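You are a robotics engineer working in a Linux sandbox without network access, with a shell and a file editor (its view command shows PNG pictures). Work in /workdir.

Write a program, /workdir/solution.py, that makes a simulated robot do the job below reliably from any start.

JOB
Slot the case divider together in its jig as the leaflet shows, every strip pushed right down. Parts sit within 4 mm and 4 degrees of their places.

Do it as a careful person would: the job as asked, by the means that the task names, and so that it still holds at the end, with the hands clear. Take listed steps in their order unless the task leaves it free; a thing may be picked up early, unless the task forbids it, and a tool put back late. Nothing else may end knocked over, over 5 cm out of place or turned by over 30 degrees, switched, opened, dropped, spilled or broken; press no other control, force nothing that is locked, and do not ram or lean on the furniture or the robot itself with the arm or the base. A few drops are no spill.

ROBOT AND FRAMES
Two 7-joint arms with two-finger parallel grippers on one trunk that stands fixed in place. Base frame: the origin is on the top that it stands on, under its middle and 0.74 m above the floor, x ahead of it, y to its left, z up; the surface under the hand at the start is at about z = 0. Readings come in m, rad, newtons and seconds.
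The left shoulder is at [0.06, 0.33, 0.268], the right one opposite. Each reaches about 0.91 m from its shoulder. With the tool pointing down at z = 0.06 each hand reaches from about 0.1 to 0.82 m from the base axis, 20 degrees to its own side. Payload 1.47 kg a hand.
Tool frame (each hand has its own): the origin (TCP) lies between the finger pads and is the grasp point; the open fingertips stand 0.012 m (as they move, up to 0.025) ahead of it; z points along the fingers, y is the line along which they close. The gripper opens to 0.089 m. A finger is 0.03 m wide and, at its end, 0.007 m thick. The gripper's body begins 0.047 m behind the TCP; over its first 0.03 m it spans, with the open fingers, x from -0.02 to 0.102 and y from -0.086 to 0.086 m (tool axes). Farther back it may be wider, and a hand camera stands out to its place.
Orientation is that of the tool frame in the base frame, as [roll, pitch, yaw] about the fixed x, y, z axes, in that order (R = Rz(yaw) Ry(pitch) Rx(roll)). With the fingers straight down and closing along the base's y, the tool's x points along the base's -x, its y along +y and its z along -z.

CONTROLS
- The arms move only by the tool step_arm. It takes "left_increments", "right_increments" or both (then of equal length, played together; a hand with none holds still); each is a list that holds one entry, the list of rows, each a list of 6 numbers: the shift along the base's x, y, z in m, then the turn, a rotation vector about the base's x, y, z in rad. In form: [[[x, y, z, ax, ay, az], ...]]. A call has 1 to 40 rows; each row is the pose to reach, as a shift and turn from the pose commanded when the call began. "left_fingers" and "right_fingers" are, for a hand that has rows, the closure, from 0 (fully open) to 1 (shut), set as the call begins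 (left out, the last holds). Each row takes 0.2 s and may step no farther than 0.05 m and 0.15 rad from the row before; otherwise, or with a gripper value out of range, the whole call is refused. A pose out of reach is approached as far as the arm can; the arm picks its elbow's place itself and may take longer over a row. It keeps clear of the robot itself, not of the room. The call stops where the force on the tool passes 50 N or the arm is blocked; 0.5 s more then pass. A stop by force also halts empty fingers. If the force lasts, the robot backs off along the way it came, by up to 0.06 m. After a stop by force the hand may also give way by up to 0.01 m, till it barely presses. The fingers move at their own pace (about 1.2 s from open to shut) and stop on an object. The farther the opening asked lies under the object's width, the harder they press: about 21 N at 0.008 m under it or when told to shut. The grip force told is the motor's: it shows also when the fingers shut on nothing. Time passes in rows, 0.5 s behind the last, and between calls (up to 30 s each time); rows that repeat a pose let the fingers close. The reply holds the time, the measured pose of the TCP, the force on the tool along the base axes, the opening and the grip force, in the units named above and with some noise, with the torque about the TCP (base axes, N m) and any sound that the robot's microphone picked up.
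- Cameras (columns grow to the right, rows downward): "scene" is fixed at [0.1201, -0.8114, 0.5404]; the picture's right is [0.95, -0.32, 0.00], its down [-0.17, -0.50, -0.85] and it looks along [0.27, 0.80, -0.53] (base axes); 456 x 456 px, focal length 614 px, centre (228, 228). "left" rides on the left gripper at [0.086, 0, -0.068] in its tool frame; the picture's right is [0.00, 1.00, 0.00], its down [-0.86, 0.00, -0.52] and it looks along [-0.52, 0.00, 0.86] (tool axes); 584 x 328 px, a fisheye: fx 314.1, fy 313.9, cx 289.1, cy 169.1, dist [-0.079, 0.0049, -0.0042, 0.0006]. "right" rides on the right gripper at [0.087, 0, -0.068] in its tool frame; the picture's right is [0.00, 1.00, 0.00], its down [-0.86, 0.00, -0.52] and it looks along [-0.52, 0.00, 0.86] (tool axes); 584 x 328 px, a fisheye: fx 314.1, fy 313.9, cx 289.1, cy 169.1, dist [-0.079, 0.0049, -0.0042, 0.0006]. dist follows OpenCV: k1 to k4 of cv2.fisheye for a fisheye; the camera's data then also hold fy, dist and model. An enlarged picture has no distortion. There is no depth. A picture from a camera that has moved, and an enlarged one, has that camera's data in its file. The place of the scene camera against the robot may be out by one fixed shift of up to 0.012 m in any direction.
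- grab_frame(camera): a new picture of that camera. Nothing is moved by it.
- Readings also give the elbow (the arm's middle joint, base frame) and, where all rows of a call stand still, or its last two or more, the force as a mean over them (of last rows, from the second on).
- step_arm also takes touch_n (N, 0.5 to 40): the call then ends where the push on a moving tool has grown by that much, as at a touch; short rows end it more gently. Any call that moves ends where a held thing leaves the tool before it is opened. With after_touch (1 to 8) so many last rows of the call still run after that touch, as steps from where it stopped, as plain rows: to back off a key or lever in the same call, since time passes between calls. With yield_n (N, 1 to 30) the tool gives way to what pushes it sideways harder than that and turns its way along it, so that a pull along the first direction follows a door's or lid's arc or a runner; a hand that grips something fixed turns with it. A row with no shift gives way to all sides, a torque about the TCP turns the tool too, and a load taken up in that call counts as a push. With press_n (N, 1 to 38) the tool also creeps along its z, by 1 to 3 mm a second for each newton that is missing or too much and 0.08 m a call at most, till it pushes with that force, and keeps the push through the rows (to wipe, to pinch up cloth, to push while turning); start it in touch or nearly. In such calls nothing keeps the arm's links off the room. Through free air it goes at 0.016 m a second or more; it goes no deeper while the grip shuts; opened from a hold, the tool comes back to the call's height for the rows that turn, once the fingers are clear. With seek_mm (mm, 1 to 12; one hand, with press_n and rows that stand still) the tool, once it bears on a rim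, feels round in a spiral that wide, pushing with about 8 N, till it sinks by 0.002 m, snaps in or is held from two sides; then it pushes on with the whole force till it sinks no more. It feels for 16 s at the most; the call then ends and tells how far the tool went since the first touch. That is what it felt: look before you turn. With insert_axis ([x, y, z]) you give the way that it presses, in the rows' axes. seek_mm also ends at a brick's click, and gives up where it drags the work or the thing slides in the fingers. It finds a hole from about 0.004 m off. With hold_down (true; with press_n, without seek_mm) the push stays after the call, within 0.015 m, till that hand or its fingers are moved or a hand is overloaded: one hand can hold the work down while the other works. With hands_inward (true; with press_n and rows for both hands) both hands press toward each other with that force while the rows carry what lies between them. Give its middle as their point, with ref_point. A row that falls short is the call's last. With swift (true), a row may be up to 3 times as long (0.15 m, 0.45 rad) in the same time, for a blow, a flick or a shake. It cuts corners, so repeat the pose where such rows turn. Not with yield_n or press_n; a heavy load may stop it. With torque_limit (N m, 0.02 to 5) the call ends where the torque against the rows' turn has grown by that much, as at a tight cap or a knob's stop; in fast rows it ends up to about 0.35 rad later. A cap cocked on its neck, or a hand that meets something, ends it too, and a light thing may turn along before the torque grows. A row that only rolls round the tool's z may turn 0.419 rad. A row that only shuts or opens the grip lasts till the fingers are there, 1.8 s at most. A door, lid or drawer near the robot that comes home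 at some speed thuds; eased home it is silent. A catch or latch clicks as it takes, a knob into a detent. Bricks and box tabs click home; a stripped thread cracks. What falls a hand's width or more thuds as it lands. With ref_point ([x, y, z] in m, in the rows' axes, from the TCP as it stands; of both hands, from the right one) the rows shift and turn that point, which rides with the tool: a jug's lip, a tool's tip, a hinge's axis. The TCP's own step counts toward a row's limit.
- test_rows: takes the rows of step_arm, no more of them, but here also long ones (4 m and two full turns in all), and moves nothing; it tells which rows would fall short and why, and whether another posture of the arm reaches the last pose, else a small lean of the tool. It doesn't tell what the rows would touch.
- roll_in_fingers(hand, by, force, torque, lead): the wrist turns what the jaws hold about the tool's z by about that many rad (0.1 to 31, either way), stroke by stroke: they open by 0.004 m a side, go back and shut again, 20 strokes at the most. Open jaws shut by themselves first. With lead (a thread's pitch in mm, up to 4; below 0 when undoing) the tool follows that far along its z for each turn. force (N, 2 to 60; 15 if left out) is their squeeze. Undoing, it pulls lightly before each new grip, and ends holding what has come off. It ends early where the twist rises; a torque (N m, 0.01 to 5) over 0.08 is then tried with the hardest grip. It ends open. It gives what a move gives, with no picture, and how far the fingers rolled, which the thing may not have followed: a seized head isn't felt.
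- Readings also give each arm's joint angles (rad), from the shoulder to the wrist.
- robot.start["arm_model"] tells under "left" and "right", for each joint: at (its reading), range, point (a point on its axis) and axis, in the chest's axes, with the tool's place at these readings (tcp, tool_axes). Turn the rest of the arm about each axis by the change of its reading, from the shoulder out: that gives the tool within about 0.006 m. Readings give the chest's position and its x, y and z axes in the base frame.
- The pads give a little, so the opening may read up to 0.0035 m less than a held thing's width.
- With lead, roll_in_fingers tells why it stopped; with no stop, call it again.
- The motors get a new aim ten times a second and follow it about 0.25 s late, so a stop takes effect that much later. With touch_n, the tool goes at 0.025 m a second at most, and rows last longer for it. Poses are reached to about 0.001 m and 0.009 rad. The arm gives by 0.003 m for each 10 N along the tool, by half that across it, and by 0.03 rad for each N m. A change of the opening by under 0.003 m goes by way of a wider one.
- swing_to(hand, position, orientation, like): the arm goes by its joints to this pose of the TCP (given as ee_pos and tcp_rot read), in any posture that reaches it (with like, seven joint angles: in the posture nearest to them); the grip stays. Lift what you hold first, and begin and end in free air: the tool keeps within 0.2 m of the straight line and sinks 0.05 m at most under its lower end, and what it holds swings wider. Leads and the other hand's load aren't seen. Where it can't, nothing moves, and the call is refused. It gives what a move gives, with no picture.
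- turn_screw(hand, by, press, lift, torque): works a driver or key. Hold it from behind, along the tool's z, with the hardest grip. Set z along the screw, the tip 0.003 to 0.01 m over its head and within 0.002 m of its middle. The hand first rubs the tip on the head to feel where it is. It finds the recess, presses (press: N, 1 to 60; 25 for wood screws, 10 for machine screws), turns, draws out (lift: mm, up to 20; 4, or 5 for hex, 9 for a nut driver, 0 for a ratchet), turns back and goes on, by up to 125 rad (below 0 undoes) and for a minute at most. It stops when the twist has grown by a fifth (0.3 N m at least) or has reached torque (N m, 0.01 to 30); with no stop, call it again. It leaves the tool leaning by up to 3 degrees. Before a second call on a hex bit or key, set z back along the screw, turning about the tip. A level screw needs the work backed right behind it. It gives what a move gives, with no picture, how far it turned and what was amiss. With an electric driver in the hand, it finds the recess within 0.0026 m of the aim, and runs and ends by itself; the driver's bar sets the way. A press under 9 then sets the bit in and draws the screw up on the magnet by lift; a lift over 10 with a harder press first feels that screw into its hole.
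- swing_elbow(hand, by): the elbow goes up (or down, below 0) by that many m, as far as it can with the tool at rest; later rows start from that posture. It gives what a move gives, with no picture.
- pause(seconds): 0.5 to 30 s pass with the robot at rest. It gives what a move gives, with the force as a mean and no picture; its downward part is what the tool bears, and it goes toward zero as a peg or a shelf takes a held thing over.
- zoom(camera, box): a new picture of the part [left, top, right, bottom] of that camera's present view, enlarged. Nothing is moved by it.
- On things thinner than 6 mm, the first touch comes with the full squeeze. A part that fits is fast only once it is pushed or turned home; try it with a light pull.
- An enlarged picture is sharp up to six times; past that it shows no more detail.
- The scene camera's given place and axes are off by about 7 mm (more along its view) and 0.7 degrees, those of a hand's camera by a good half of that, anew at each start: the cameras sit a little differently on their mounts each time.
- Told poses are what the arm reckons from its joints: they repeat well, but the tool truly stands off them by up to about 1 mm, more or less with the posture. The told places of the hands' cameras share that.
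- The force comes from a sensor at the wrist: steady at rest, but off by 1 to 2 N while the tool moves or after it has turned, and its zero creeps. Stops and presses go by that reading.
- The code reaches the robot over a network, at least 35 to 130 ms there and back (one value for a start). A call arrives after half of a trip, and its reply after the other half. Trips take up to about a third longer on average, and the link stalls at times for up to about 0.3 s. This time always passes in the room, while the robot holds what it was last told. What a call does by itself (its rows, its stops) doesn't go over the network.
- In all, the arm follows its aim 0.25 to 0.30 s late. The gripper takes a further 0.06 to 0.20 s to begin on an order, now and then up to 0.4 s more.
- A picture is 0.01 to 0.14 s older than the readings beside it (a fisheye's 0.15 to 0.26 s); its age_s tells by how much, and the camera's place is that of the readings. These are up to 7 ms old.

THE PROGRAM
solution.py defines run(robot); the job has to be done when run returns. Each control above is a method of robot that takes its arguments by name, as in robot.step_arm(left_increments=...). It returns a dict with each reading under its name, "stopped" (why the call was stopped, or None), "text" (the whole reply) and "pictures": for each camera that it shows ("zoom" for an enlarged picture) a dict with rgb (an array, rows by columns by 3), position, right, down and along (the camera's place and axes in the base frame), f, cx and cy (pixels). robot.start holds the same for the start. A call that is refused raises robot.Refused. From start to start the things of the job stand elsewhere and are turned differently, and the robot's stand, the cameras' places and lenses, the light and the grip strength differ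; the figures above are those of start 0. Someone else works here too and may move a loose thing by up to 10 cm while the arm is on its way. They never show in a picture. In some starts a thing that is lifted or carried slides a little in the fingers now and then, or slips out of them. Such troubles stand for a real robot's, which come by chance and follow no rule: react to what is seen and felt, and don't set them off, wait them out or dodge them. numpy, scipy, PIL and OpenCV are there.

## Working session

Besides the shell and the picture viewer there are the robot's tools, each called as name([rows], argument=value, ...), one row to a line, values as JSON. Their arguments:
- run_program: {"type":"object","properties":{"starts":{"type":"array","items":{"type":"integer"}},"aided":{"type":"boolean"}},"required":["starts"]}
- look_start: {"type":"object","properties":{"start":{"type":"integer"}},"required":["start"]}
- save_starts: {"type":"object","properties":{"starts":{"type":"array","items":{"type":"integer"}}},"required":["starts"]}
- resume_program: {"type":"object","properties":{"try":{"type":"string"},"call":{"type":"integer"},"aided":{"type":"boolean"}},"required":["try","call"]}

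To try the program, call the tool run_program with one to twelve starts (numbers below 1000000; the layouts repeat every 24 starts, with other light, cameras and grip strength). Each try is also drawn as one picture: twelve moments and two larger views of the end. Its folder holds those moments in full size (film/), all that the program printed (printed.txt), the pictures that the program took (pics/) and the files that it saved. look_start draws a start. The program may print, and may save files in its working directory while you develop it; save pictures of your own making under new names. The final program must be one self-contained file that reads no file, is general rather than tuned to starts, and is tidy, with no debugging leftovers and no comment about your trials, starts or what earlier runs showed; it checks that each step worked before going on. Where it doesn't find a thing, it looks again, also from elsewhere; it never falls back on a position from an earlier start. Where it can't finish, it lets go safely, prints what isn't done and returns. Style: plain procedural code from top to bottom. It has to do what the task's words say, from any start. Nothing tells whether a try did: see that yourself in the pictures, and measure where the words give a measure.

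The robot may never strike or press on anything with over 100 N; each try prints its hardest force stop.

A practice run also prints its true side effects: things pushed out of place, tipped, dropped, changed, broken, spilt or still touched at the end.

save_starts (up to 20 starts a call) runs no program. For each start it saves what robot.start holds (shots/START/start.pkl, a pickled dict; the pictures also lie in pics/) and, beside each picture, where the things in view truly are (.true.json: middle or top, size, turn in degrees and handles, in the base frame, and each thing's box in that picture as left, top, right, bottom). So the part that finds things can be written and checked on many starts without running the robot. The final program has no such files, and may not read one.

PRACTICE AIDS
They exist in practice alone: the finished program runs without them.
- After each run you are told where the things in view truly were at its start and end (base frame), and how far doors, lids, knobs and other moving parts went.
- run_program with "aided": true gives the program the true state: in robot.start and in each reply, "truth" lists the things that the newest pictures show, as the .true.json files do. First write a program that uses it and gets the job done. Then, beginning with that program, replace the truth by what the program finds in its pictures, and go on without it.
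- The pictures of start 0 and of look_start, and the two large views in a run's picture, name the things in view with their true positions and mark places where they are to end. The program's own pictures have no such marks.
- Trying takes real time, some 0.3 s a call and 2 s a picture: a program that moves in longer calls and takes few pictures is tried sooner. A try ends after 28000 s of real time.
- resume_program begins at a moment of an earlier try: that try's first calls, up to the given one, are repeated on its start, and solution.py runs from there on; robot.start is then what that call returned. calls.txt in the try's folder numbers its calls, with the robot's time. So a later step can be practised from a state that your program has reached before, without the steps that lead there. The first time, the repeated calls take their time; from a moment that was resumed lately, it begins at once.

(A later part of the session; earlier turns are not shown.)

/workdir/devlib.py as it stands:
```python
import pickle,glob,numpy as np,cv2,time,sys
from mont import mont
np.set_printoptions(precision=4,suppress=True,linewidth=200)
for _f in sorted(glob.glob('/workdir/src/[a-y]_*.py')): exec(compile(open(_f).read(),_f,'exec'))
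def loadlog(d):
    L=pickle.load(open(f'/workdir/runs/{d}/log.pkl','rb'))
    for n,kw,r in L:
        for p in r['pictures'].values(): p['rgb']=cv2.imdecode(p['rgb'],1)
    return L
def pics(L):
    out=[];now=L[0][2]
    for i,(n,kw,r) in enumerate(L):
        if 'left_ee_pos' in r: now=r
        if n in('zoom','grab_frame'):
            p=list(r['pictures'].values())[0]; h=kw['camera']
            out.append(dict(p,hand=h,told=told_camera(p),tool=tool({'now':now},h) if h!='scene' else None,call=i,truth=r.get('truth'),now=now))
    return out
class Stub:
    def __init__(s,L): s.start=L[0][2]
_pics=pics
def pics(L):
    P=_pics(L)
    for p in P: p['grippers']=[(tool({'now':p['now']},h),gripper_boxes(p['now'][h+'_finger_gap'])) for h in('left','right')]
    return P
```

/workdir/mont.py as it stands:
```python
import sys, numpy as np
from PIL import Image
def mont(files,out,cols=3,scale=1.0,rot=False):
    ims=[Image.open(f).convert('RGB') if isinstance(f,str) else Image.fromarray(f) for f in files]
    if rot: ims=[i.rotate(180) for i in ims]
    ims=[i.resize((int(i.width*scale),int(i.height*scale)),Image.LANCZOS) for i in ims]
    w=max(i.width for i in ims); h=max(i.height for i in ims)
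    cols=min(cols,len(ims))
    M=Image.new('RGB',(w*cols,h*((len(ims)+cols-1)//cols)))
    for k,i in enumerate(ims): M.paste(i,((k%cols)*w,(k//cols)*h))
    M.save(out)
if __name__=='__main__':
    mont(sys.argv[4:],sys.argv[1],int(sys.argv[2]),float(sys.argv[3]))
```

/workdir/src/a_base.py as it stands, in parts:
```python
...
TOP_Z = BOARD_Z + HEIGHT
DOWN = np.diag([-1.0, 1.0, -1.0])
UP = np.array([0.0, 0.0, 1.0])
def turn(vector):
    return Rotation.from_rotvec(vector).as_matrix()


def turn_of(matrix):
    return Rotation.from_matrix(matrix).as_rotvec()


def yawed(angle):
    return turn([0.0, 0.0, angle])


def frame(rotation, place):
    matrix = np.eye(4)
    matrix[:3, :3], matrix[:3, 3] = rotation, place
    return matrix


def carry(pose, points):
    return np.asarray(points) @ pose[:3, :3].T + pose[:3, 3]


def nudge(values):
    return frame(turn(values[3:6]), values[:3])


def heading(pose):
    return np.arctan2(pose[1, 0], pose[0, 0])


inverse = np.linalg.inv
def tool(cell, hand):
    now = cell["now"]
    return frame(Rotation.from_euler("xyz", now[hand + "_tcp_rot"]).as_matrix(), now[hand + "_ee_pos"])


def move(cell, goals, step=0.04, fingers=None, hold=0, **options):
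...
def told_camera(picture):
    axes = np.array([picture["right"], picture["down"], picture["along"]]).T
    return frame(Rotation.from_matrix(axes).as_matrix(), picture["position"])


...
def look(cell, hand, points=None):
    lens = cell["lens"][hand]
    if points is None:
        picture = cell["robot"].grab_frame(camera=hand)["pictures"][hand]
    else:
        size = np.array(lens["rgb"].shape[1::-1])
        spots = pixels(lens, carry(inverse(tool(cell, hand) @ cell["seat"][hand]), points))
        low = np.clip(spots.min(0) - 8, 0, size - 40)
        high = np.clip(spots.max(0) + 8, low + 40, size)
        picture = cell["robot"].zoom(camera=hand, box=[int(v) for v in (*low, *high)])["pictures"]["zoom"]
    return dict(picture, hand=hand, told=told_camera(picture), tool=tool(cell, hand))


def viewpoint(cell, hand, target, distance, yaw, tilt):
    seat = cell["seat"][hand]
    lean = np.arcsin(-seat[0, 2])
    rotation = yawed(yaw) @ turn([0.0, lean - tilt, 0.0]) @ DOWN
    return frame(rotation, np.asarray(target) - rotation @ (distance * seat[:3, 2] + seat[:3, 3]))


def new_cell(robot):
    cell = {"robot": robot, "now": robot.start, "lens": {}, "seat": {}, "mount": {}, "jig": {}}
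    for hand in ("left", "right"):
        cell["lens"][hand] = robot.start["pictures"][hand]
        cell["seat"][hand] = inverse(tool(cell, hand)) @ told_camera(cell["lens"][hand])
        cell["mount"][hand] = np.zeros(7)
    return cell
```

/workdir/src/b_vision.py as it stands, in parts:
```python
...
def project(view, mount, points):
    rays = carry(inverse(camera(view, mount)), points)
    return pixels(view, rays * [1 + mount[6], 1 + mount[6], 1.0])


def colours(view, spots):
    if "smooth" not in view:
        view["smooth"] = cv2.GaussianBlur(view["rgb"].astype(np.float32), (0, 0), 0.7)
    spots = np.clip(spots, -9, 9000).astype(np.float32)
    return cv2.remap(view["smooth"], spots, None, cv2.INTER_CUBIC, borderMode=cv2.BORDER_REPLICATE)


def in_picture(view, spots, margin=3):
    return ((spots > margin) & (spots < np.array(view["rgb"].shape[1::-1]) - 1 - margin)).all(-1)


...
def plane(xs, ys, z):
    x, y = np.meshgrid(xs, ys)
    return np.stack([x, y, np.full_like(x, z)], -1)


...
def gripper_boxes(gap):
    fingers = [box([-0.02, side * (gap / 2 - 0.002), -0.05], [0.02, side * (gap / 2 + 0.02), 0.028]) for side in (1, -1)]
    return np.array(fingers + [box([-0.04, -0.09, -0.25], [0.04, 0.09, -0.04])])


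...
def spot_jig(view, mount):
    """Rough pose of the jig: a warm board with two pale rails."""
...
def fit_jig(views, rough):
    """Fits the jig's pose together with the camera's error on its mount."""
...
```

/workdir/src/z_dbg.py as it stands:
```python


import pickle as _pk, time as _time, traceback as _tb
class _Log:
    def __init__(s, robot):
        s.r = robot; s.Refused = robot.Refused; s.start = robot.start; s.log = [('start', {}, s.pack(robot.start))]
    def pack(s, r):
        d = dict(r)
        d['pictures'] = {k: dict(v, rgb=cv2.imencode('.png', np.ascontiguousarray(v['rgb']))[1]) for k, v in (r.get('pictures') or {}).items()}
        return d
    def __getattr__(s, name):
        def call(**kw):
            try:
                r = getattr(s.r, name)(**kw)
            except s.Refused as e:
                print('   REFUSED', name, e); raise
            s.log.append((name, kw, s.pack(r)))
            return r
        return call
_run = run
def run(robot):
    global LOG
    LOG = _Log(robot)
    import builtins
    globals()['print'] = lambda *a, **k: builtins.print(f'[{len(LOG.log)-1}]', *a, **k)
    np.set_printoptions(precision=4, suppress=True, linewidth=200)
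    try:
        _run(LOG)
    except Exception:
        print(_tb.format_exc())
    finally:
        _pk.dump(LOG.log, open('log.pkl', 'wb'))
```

View /tmp/a.png

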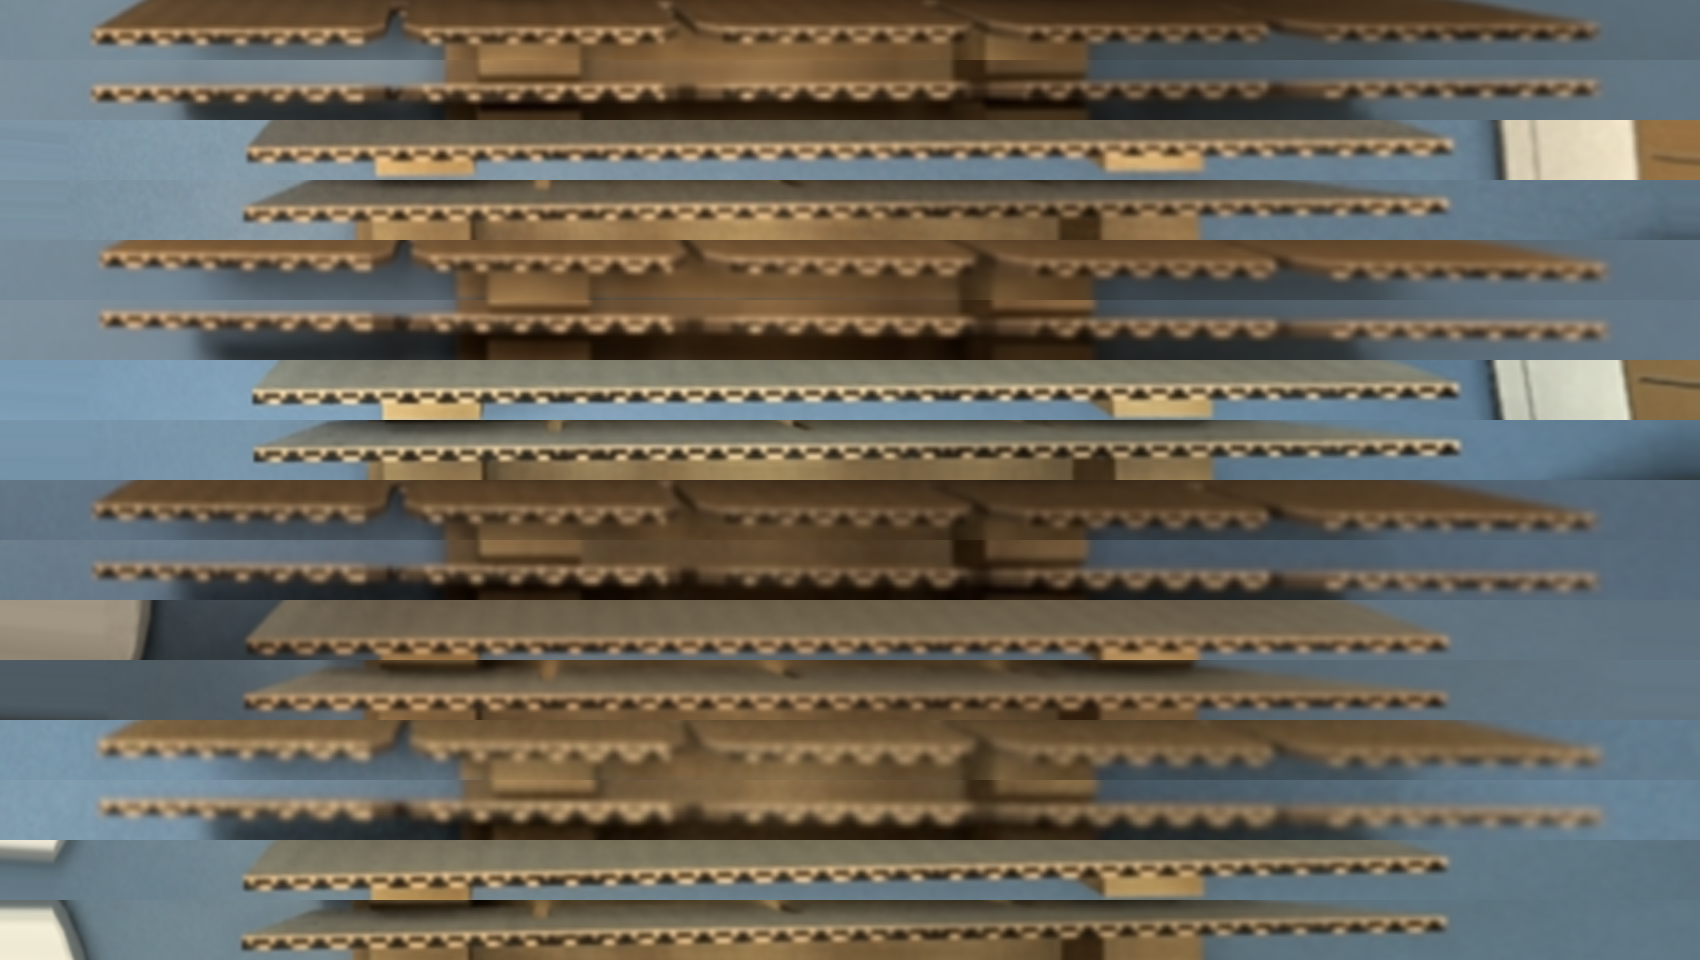

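```bash
cd /workdir; cat > src/c_strips.py <<'EOF'


# ---------------------------------------------------------------- strips seen from above

FLUTE = 0.00775
SLOT, SLOT_MOUTH, SLOT_LEAD, SLOT_DEPTH = 0.0019, 0.0059, 0.008, 0.041
LONG = {"name": "long", "hand": "left", "half": 0.15, "slots": (-0.09, -0.03, 0.03, 0.09), "slots_up": True, "grip_at": 0.0}
SHORT = {"name": "short", "hand": "right", "half": 0.12, "slots": (-0.06, 0.0, 0.06), "slots_up": False, "grip_at": 0.032}


def flute_strength(grey, along, across):
    """How strongly the zigzag of a corrugated edge runs along the rows, at each cell."""
    level = np.log(np.maximum(grey, 0) + 15)
    gap = max(1, int(round(0.0007 / across)))
    slope = np.roll(level, gap, 0) - np.roll(level, -gap, 0)
    s = np.arange(-int(2 * FLUTE / along), int(2 * FLUTE / along) + 1) * along
    window = np.cos(np.pi * s / (4 * FLUTE)) ** 2
    parts = [cv2.filter2D(slope, -1, (window * wave(2 * np.pi * s / FLUTE) / window.sum())[None])
             for wave in (np.cos, np.sin)]
    return np.hypot(*parts)


def spot_strips(view, mount, middle, kind, yaws):
    """Rough poses of the upright strips around a place, best first."""
    size = 0.0007
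    steps = np.arange(-430, 431) * size
    spots = project(view, mount, plane(middle[0] + steps, middle[1] + steps, TOP_Z))
    grey = np.where(in_picture(view, spots), colours(view, spots).mean(2), 90).astype(np.float32)
    peaks = []
    for yaw in yaws:
        warp = cv2.getRotationMatrix2D((430, 430), np.degrees(yaw), 1.0)
        strength = flute_strength(cv2.warpAffine(grey, warp, grey.shape, borderValue=90), size, size)[:, ::4]
        strength = cv2.dilate(np.sqrt(np.minimum(strength, 0.25)), np.ones((5, 1)))
        score = cv2.blur(strength, (int(2 * kind["half"] / size / 4) | 1, 3), borderType=cv2.BORDER_CONSTANT) ** 2
        for _ in range(6):
            row, column = np.unravel_index(score.argmax(), score.shape)
            place = yawed(yaw) @ [steps[4 * column], steps[row], TOP_Z] + [middle[0], middle[1], 0.0]
            peaks.append((score[row, column], frame(yawed(yaw), place)))
            score[max(0, row - 25):row + 25] = 0
    found = []
    for score, pose in sorted(peaks, key=lambda peak: -peak[0]):
        if score > 0.04 and all(abs(carry(inverse(other), pose[:3, 3])[1]) > 0.02 for _,other in found):
            found.append((score,pose))
    return found


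def trace_line(view, mount, pose, first, last, reach):
    """Moves a strip's pose sideways onto its fluted top edge; also gives the share of the edge that was seen."""
    xs, ys = np.arange(first, last, 0.0004), np.arange(-reach - 0.002, reach + 0.002, 0.0002)
    spots = project(view, mount, carry(pose, plane(xs, ys, 0.0)))
    strength = flute_strength(colours(view, spots).mean(2), 0.0004, 0.0002) * in_picture(view, spots)
    strength = cv2.GaussianBlur(strength, (0, 0), 2)[5:-5]
    side, weight = ys[5:-5][strength.argmax(0)], strength.max(0)
    good = weight > max(0.04, 0.4 * np.percentile(weight, 80))
    if good.sum() < 40:
        return pose, 0.0
    x, y = xs[good], side[good]
    half = len(x) // 2
    slope = np.median((y[-half:] - y[:half]) / (x[-half:] - x[:half]))
    line = np.array([slope, np.median(y - slope * x)])
    for limit in (0.001, 0.0005):
        near = np.abs(y - np.polyval(line, x)) < limit
        if near.sum() < 30:
            return pose, 0.0
        line = np.polyfit(x[near], y[near], 1)
    return pose @ nudge([0, line[1], 0, 0, 0, np.arctan(line[0])]), near.sum() / len(xs)


def end_scores(view, mount, pose, end, shifts):
    """For each lengthwise shift, how clearly the top edge gives way to plain background at that end."""
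    size = shifts[1] - shifts[0]
    pad = int(0.009 / size)
    outward = np.sign(end) * (shifts[0] + size * np.arange(-pad, len(shifts) + pad))
    spots = project(view, mount, carry(pose, plane(end + outward, np.linspace(-0.001, 0.001, 7), 0.0)))
    band = np.log(np.maximum(colours(view, spots), 0) + 15)
    tint = np.stack([band.mean(2), 2 * (band[..., 0] - band[..., 2])], -1)
    gap, tail = int(0.0005 / size), int(0.003 / size)
    slope = np.linalg.norm(np.roll(tint, gap, 1) - np.roll(tint, -gap, 1), axis=2).mean(0)
    beyond = np.roll(uniform_filter1d(slope, 2 * tail + 1), -tail - 3 * gap)
    score = ((slope - 2.5 * beyond) * in_picture(view, spots[3]))[pad:-pad]
    return score if end > 0 else score[::-1]


def fit_standing(view, mount, pose, kind):
    for reach in (0.008, 0.002):
        pose, share = trace_line(view, mount, pose, -kind["half"], kind["half"], reach)
    shifts = np.arange(-200, 201) * 0.0001
    scores = [end_scores(view, mount, pose, side * kind["half"], shifts) for side in (1, -1)]
    best = sum(cv2.dilate(score[None], np.ones((1, 21)))[0] + 0.1 * score for score in scores).argmax()
    near = np.abs(shifts - shifts[best]) < 0.0016
    ends = [shifts[near][score[near].argmax()] for score in scores]
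    return pose @ nudge([np.mean(ends), 0, 0, 0, 0, 0]), share, ends[0] - ends[1], [score[near].max() for score in scores]
EOF
cat > t4.py <<'EOF'
from devlib import *
for s in (0,4,5,11,12,20):
    L=loadlog(f'006_start{s}'); P=pics(L)
    for h,V,vs,kind,mid in (('left',P[:4],P[5:7],LONG,[.37,.245]),('right',P[7:11],P[12:14],SHORT,[.37,-.365])):
        sc,r=spot_jig(V[0],np.zeros(7)); pose,m,n,e=fit_jig(V,r)
        for v in vs[:1] if s>4 else vs:
            t=time.time(); F=spot_strips(v,m,mid,kind,np.radians(np.arange(-50,51,2))); t=time.time()-t
            T=[np.array(t['centre']) for t in v['truth'] if t['name']==kind['name']+' divider strip']
            o=f'{s} {h} {v["f"]:.0f} {t:.1f}s'
            for sc,p in F:
                q,sh,dl,es=fit_standing(v,m,p,kind)
                e=min([carry(inverse(q),c)[:2] for c in T],key=np.linalg.norm)*1000
                o+=f' | {sc:.2f} {sh:.2f} dl {dl*1000:.1f} {es[0]:.2f} {es[1]:.2f} e {e[0]:.1f} {e[1]:.1f}'
            print(o)
EOF
python3 t4.py
```

```text
0 left 381 0.8s | 0.15 0.88 dl 1.7 0.24 0.36 e 1.0 -0.4 | 0.15 0.81 dl 1.8 0.23 0.32 e 1.3 -0.1 | 0.14 0.87 dl 1.6 0.22 0.34 e 1.1 -0.7
0 left 440 0.7s | 0.20 0.94 dl 1.7 0.35 0.61 e 0.8 -0.4 | 0.18 0.86 dl 1.8 0.31 0.62 e 1.0 -0.2 | 0.17 0.83 dl 1.6 0.33 0.64 e 1.0 -0.8
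0 right 381 0.7s | 0.13 0.90 dl 1.2 0.21 0.32 e 0.5 0.2 | 0.12 0.92 dl 1.3 0.22 0.36 e 0.6 0.1 | 0.12 0.99 dl 1.2 0.24 0.40 e -0.2 0.1 | 0.11 0.99 dl 0.9 0.20 0.39 e 0.9 0.4 | 0.05 0.16 dl -0.9 0.22 0.12 e 17.2 8.2 | 0.04 0.31 dl -0.4 0.40 -0.01 e 2.6 -20.1
0 right 448 0.6s | 0.21 0.97 dl 1.2 0.35 0.78 e 0.6 -0.0 | 0.21 0.99 dl 1.0 0.33 0.81 e -0.0 -0.1 | 0.19 0.98 dl 0.8 0.38 0.79 e 0.6 0.2 | 0.18 1.00 dl 1.0 0.36 0.85 e 1.2 0.3 | 0.06 0.10 dl -0.5 -0.06 0.19 e -15.8 -25.7 | 0.05 0.14 dl 2.3 0.33 0.63 e 4.0 19.0 | 0.05 0.12 dl -1.5 -0.00 0.13 e -59.4 -45.8 | 0.05 0.14 dl 0.9 -0.02 0.55 e 23.9 -1.0 | 0.05 0.12 dl 0.5 -0.03 0.40 e -15.7 -36.5 | 0.04 0.31 dl 0.9 0.39 -0.02 e -4.8 -13.1
4 left 381 0.8s | 0.13 0.82 dl 1.3 0.23 0.30 e 0.1 0.3 | 0.13 0.93 dl 1.5 0.26 0.34 e 0.0 0.4 | 0.11 0.88 dl 1.6 0.24 0.36 e 0.5 0.4 | 0.06 0.00 dl 0.0 -0.00 0.00 e 125.8 207.0
4 left 435 0.7s | 0.18 0.90 dl 1.8 0.33 0.60 e -1.0 1.0 | 0.17 0.77 dl 1.8 0.32 0.56 e -1.0 0.9 | 0.16 0.80 dl 1.5 0.32 0.63 e -0.5 0.9
4 right 381 0.7s | 0.20 0.95 dl 1.2 0.26 0.46 e -1.3 0.6 | 0.20 0.97 dl 1.1 0.26 0.45 e -0.8 0.8 | 0.19 0.98 dl 1.2 0.26 0.44 e 0.2 1.0 | 0.19 0.99 dl 1.3 0.30 0.47 e -1.1 0.2 | 0.07 0.00 dl -1.5 -0.00 0.00 e -173.3 -91.3 | 0.05 0.20 dl -1.8 -0.02 0.21 e -95.9 109.9 | 0.04 0.16 dl -1.8 0.54 -0.01 e 13.5 -34.3
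4 right 455 0.7s | 0.24 0.98 dl 1.5 0.51 0.96 e -1.5 -0.3 | 0.24 0.99 dl 0.5 0.52 0.97 e 0.2 0.3 | 0.24 0.98 dl 0.1 0.24 0.96 e -0.5 -0.7 | 0.24 0.98 dl -0.1 0.50 1.00 e -0.2 0.0 | 0.06 0.15 dl 0.6 0.40 -0.00 e 8.3 -31.4 | 0.05 0.12 dl 0.2 -0.01 0.41 e 23.8 0.3 | 0.05 0.17 dl -1.6 0.38 -0.01 e 1.9 -28.0 | 0.05 0.21 dl -0.3 0.44 -0.01 e -5.2 -16.6 | 0.04 0.28 dl -1.5 0.00 0.35 e -57.0 67.2
5 left 380 0.7s | 0.13 0.80 dl 1.9 0.24 0.36 e 0.1 1.3 | 0.13 0.81 dl 1.9 0.24 0.37 e -0.4 1.4 | 0.11 0.81 dl -0.3 0.25 -0.03 e -1.2 1.3 | 0.06 0.08 dl -0.6 0.11 0.00 e -240.5 141.7
5 right 381 0.7s | 0.14 0.96 dl 1.4 0.21 0.37 e -1.4 0.6 | 0.14 0.98 dl 1.2 0.21 0.37 e -1.2 0.7 | 0.14 1.00 dl 1.3 0.26 0.41 e -1.6 0.6 | 0.12 0.98 dl 1.3 0.22 0.36 e -1.8 0.2 | 0.06 0.10 dl -1.6 -0.00 0.02 e -154.4 -193.8
11 left 379 0.6s | 0.13 0.78 dl 1.5 0.28 0.38 e 1.6 -0.9 | 0.13 0.82 dl 2.0 0.24 0.37 e 0.9 -1.1 | 0.12 1.00 dl 1.5 0.22 0.39 e 1.2 -1.1
11 right 381 0.7s | 0.13 0.90 dl 1.6 0.22 0.40 e 0.7 -2.1 | 0.12 0.99 dl 1.1 0.23 0.41 e 0.4 -2.0 | 0.12 0.89 dl 1.4 0.27 0.05 e 0.1 -2.9 | 0.12 1.00 dl 1.8 0.24 0.39 e 0.5 -2.1
12 left 381 0.7s | 0.14 0.71 dl 2.5 0.20 0.34 e -0.9 0.7 | 0.14 0.85 dl 2.4 0.25 0.31 e -0.9 0.9 | 0.13 0.84 dl 2.3 0.23 0.33 e -1.4 0.6 | 0.05 0.00 dl 1.5 0.48 -0.00 e 139.0 224.8
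12 right 381 0.6s | 0.10 0.89 dl 2.2 0.15 0.28 e -0.3 1.6 | 0.09 1.00 dl 1.0 0.16 0.29 e -1.5 1.5 | 0.08 0.85 dl 0.9 0.17 0.28 e -0.8 1.6 | 0.08 0.98 dl 0.8 0.18 0.29 e -0.9 1.6 | 0.06 0.00 dl 1.5 0.44 -0.00 e 116.2 -215.9
20 left 379 0.6s | 0.08 0.51 dl 2.6 0.04 0.04 e -0.3 -3.7 | 0.08 0.68 dl 1.1 0.14 0.23 e -1.4 -0.8 | 0.06 0.80 dl 1.3 0.16 0.28 e -0.2 -0.7 | 0.05 0.00 dl 1.5 -0.01 -0.00 e -29.1 224.8
20 right 381 0.6s | 0.17 0.87 dl -0.4 0.23 0.44 e 1.6 -1.1 | 0.16 0.83 dl 1.2 0.24 0.45 e 0.8 -1.2 | 0.16 1.00 dl 0.9 0.28 0.48 e 1.0 -1.0 | 0.15 1.00 dl 1.2 0.28 0.49 e 2.6 -0.8 | 0.06 0.09 dl 1.6 0.11 0.00 e -175.2 -201.0
```

```bash
cd /workdir; python3 - <<'EOF'
s=open('src/a_base.py').read()
s=s.replace("DOWN = np.diag([-1.0, 1.0, -1.0])","DOWN = np.diag([1.0, -1.0, -1.0])").replace("turn([0.0, lean - tilt, 0.0])","turn([0.0, tilt - lean, 0.0])")
s=s.replace("""    return dict(picture, hand=hand, told=told_camera(picture), tool=tool(cell, hand))""","""    grippers = [(tool(cell, h), gripper_boxes(cell["now"][h + "_finger_gap"])) for h in ("left", "right")]
    return dict(picture, hand=hand, told=told_camera(picture), tool=tool(cell, hand), grippers=grippers)""")
open('src/a_base.py','w').write(s)
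EOF
cat > src/exp2.py <<'EOF'

SIDE={'left':1,'right':-1}
OTHER={'left':'right','right':'left'}
PARK={'left':frame(DOWN,[0.34,0.28,0.33]),'right':frame(DOWN,[0.34,-0.38,0.33])}
def ring(c,r): return np.array([c+r*np.array([np.cos(a),np.sin(a),0]) for a in np.arange(0,6.28,.785)])
def raised(pose,dz): return frame(np.eye(3),[0,0,dz])@pose
def closure(gap): return 1-gap/0.089
def state(cell,h,tag,goal=None):
    n=cell['now']; t=tool(cell,h)
    e='' if goal is None else f"err {((t[:3,3]-goal[:3,3])*1000).round(1)} {(turn_of(t[:3,:3]@goal[:3,:3].T)*1000).round(0)}"
    print(tag,h,n[h+'_ee_pos'],e,'F',n[h+'_wrist_force'],'T',n[h+'_torque'],'gap',n[h+'_finger_gap'],n[h+'_grip_force'],n['stopped'],[l for l in n['text'].split('\n') if not l.startswith(('left_','right_','clock','chest')) and 'allow a turn' not in l])
def truth(cell,kind,near):
    T=[t for t in cell['robot'].log[-1][2].get('truth') or [] if t['name']==kind['name']+' divider strip']
    if T:
        t=min(T,key=lambda t:np.linalg.norm(t['centre']-near)); print('   truth',t['centre'],t['yaw'],t['tilt'],t['foot_top_z'],'expected',near)
def run(robot):
    cell=new_cell(robot)
    move(cell,{h:frame(tool(cell,h)[:3,:3],PARK[h][:3,3]+[0.03,0,0.05]) for h in SIDE})
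    for h in SIDE:
        cell['now']=robot.swing_to(hand=h,position=(PARK[h][:3,3]+[0,0,0.05]).tolist(),orientation=[np.pi,0,0],like=[0,-0.5,0,2.1,0,1.5,0])
        print(cell['now']['clock'],cell['now'][h+'_joint angles'])
    J=np.array([0.37,-0.04,0.02])
    for h in ('right','left'):
        o=OTHER[h]; V=[]
        for d,yaw,tilt,dist in [((0,0.0),0,0.25,0.40),((0,-.1),0,0.45,0.31),((0,.12),0,0.45,0.31),((0,0),-1.57,0.45,0.35)]:
            g=viewpoint(cell,h,J+[d[0],SIDE[h]*d[1],0],dist,yaw*SIDE[h],tilt)
            move(cell,{h:g,o:PARK[o]},hold=1); state(cell,h,'view',g)
            V.append(look(cell,h,ring(J,0.2) if not V else carry(rough,JIG['corners'])))
            if len(V)==1: sc,rough=spot_jig(V[0],np.zeros(7)); J=rough[:3,3]+[0,0,.02]
        cell['jig'][h],cell['mount'][h],n,e=fit_jig(V,rough)
        print(h,'JIG',cell['jig'][h][:2,3],heading(cell['jig'][h]),cell['mount'][h]*1000,n,e)
        move(cell,{h:PARK[h]})
    for kind,places in ((LONG,[frame(yawed(-np.pi/2),[x,0,TOP_Z]) for x in (.06,0,-.06)]),(SHORT,[frame(np.eye(3),[0,y,TOP_Z]) for y in (.09,.03,-.03,-.09)])):
        h=kind['hand']; o=OTHER[h]; m=cell['mount'][h]; jig=cell['jig'][h]
        mid=carry(jig,[0,SIDE[h]*0.31,TOP_Z])
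        move(cell,{h:viewpoint(cell,h,mid,0.33,0,0.25),o:PARK[o]},hold=1)
        v=look(cell,h,ring(mid,0.2))
        F=[fit_standing(v,m,p,kind) for sc,p in spot_strips(v,m,mid,kind,np.radians(np.arange(-50,51,2)))]
        F=sorted([f[0] for f in F if f[1]>0.45],key=lambda p:SIDE[h]*p[1,3]); print('found',len(F))
        for strip,place in zip(F,places):
            move(cell,{h:viewpoint(cell,h,carry(strip,[.02,0,0]),2*kind['half'],heading(strip),0.3),o:PARK[o]},hold=1)
            v=look(cell,h,carry(strip,[[-kind['half']-.015,0,0],[kind['half']+.015,0,0]]))
            strip,sh,dl,es=fit_standing(v,m,strip,kind); print('STRIP',strip[:2,3],np.degrees(heading(strip)),sh,dl,es); truth(cell,kind,carry(strip,[0,0,-.04]))
            grip=frame(DOWN,[kind['grip_at'],0,-0.010]); g=strip@grip
            move(cell,{h:raised(g,0.05)},fingers=closure(0.03)); state(cell,h,'above',raised(g,.05))
            move(cell,{h:g},step=0.01,touch_n=6); state(cell,h,'down',g)
            move(cell,{h:g}); state(cell,h,'down2',g)
            move(cell,{h:tool(cell,h)},fingers=1.0); state(cell,h,'shut',g)
            held=inverse(tool(cell,h))@strip
            print('held',held[:3,3],turn_of(held[:3,:3]@DOWN))
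            held=frame(turn([0,turn_of(held[:3,:3]@DOWN)[1],0])@DOWN,held[:3,3]*[1,0,1])
            near=lambda: carry(tool(cell,h),[[0.01,0,-.01],[.085,0,-.01]])
            look(cell,h,near()); truth(cell,kind,carry(tool(cell,h)@held,[0,0,-.04]))
            move(cell,{h:raised(g,0.115)},step=0.02); state(cell,h,'lift')
            p=jig@place@inverse(held)
            if kind is LONG:
                move(cell,{h:frame(DOWN,[jig[0,3]-.04,g[1,3],.2])},step=0.03)
                move(cell,{h:frame(p[:3,:3],[jig[0,3]-.04,p[1,3],.2])},step=0.03)
            up=0.045 if kind is LONG else 0.092
            move(cell,{h:raised(p,0.115)},step=0.03); state(cell,h,'over',raised(p,.115))
            look(cell,h,near()); truth(cell,kind,carry(tool(cell,h)@held,[0,0,-.04]))
            c=carry(tool(cell,h)@held,[0,0,-.04])
            og=viewpoint(cell,o,c,0.36,-1.57-0.5,1.0) if kind is LONG else viewpoint(cell,o,c,0.33,1.57,1.0)
            if place is places[0] or place is places[2]:
                move(cell,{o:og},hold=1); state(cell,o,'observe',og); print(cell['now'][o+'_joint angles'])
                look(cell,o); look(cell,o,ring(c,0.17)); look(cell,h)
                move(cell,{o:PARK[o]})
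            move(cell,{h:raised(p,up)},step=0.02); state(cell,h,'pre',raised(p,up))
            move(cell,{h:raised(p,up)},hold=2); state(cell,h,'pre2',raised(p,up))
            for z in ([.023,.01,0.002,-.003] if kind is LONG else [.066,.05,.03,.01,0.002,-.003]):
                st=move(cell,{h:raised(p,z)},step=0.004,hold=2,touch_n=12); state(cell,h,f'  in {z}',raised(p,z))
                if st: break
            move(cell,{h:tool(cell,h)},fingers=closure(0.02)); state(cell,h,'open')
            move(cell,{h:raised(tool(cell,h),0.10)},step=0.02)
            look(cell,h); truth(cell,kind,carry(jig@place,[0,0,-.04]))
    move(cell,PARK)
EOF
cat src/[a-c]_*.py src/exp2.py src/z_dbg.py > solution.py
```

```text
(no output)
```

run_program(starts=[11], aided=true)

```text
start 11: the program ran to its end; ended at 306 s after 183 calls; force stops 0; side effects: none; picture: runs/007_start11/film.png
truly, at the start (base frame, m): long divider strip middle [0.314, 0.264, 0.052], turned -4.0 degrees; long divider strip middle [0.311, 0.219, 0.052], turned -4.0 degrees; long divider strip middle [0.309, 0.174, 0.052], turned -4.0 degrees; short divider strip middle [0.294, -0.317, 0.052], turned 6.0 degrees; short divider strip middle [0.299, -0.361, 0.052], turned 6.0 degrees; short divider strip middle [0.303, -0.406, 0.052], turned 6.0 degrees; short divider strip middle [0.308, -0.451, 0.052], turned 6.0 degrees; long strip stand middle [0.311, 0.219, 0.018], turned -94.0 degrees; short strip stand middle [0.301, -0.384, 0.018], turned -84.0 degrees; leaflet middle [0.657, -0.179, 0.133], turned -81.0 degrees
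truly, at the end (base frame, m): long divider strip middle [0.299, -0.052, 0.067], turned -90.0 degrees; long divider strip middle [0.36, -0.051, 0.054], turned -90.0 degrees; long divider strip middle [0.419, -0.051, 0.052], turned -90.0 degrees; short divider strip middle [0.36, 0.039, 0.067], turned 0.0 degrees; short divider strip middle [0.361, -0.02, 0.104], turned 0.0 degrees; short divider strip middle [0.36, -0.08, 0.088], turned 0.0 degrees; short divider strip middle [0.361, -0.14, 0.109], turned 0.0 degrees; short strip stand middle [0.301, -0.383, 0.018], turned -84.0 degrees; long strip stand middle [0.311, 0.22, 0.018], turned -93.0 degrees; leaflet middle [0.657, -0.179, 0.133], turned -81.0 degrees
0.4494] 5.771289871792638 0.9933333333333333 -0.00030000000000000003 [np.float32(0.84820163), np.float32(0.52034694)]
[166]    truth [0.308, -0.45, 0.052] 6.0 0 [0.012, 0.092] expected [ 0.3063 -0.4494  0.052 ]
[167] above right [0.3385, -0.4461, 0.1319] err [ 0.4  0.1 -0.1] [1. 5. 2.] F [-0.2, -0.3, 0.2] T [0.04, -0.04, 0.0] gap 0.03 0.0 None []
[168] down right [0.3376, -0.4462, 0.0815] err [-0.5 -0.  -0.5] [-1. -2.  2.] F [0.3, -0.8, -0.4] T [0.12, 0.03, 0.0] gap 0.03 0.1 None []
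[169] down2 right [0.3384, -0.4463, 0.0822] err [ 0.3 -0.1  0.2] [-1. -2.  2.] F [0.1, -0.1, 0.0] T [0.02, 0.0, 0.0] gap 0.03 0.1 None []
[170] shut right [0.3384, -0.4464, 0.0821] err [ 0.3 -0.2  0.1] [-1. -2. -5.] F [0.2, -0.5, -0.1] T [0.01, 0.02, 0.05] gap 0.0027 21.3 None []
[170] held [-0.0323 -0.0001 -0.01  ] [ 0.0016 -0.002  -0.0047]
[171]    truth [0.308, -0.45, 0.052] 5.0 0 [0.012, 0.092] expected [ 0.3063 -0.4495  0.052 ]
[172] lift right [0.3377, -0.4453, 0.1975]  F [0.1, 0.1, -0.4] T [-0.02, 0.02, 0.0] gap 0.0027 22.5 None []
[173] over right [0.3906, -0.1399, 0.1966] err [ 0.4 -0.  -0.5] [2. 4. 0.] F [0.2, 0.0, -0.2] T [-0.01, 0.01, 0.0] gap 0.0027 21.8 None []
[174]    truth [0.36, -0.14, 0.166] 0.0 0 [0.126, 0.207] expected [ 0.3582 -0.1398  0.1666]
[175] pre right [0.3905, -0.14, 0.1741] err [ 0.3 -0.1  0. ] [-0. -7.  0.] F [0.2, 0.0, 0.0] T [-0.02, 0.02, 0.0] gap 0.0027 22.0 None []
[176] pre2 right [0.3907, -0.1402, 0.1741] err [ 0.5 -0.3  0. ] [2. 2. 0.] F [0.3, -0.1, -0.2] T [0.0, 0.04, 0.0] gap 0.0027 22.2 None []
[177]   in 0.066 right [0.3906, -0.1399, 0.1512] err [ 0.4 -0.   3.1] [-1. 13. -2.] F [1.1, 0.3, 5.4] T [-0.11, 0.52, -0.03] gap 0.0027 21.5 None []
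[178]   in 0.05 right [0.3914, -0.1394, 0.1335] err [1.2 0.5 1.4] [-7. -3.  0.] F [2.6, -0.2, 7.5] T [-0.37, 0.6, 0.01] gap 0.003 22.1 None []
[179]   in 0.03 right [0.3925, -0.139, 0.1288] err [ 2.3  0.9 16.7] [-13. -10.   2.] F [0.8, -0.4, 1.8] T [-0.17, -0.06, 0.05] gap 0.003 22.2 stopped in row 6 (right hand): the force on the tool changed by as much as was asked; the commanded pose now lies on the row's line, as far along as the tool got ["stopped in row 6 (right hand): the force on the tool changed by as much as was asked; the commanded pose now lies on the row's line, as far along as the tool got"]
[180] open right [0.3921, -0.1394, 0.128]  F [0.0, -0.3, 0.3] T [0.05, 0.01, 0.0] gap 0.0201 0.1 None []
[182]    truth [0.361, -0.14, 0.109] 0.0 16 [0.038, 0.18] expected [ 0.3579 -0.1398  0.052 ]
```

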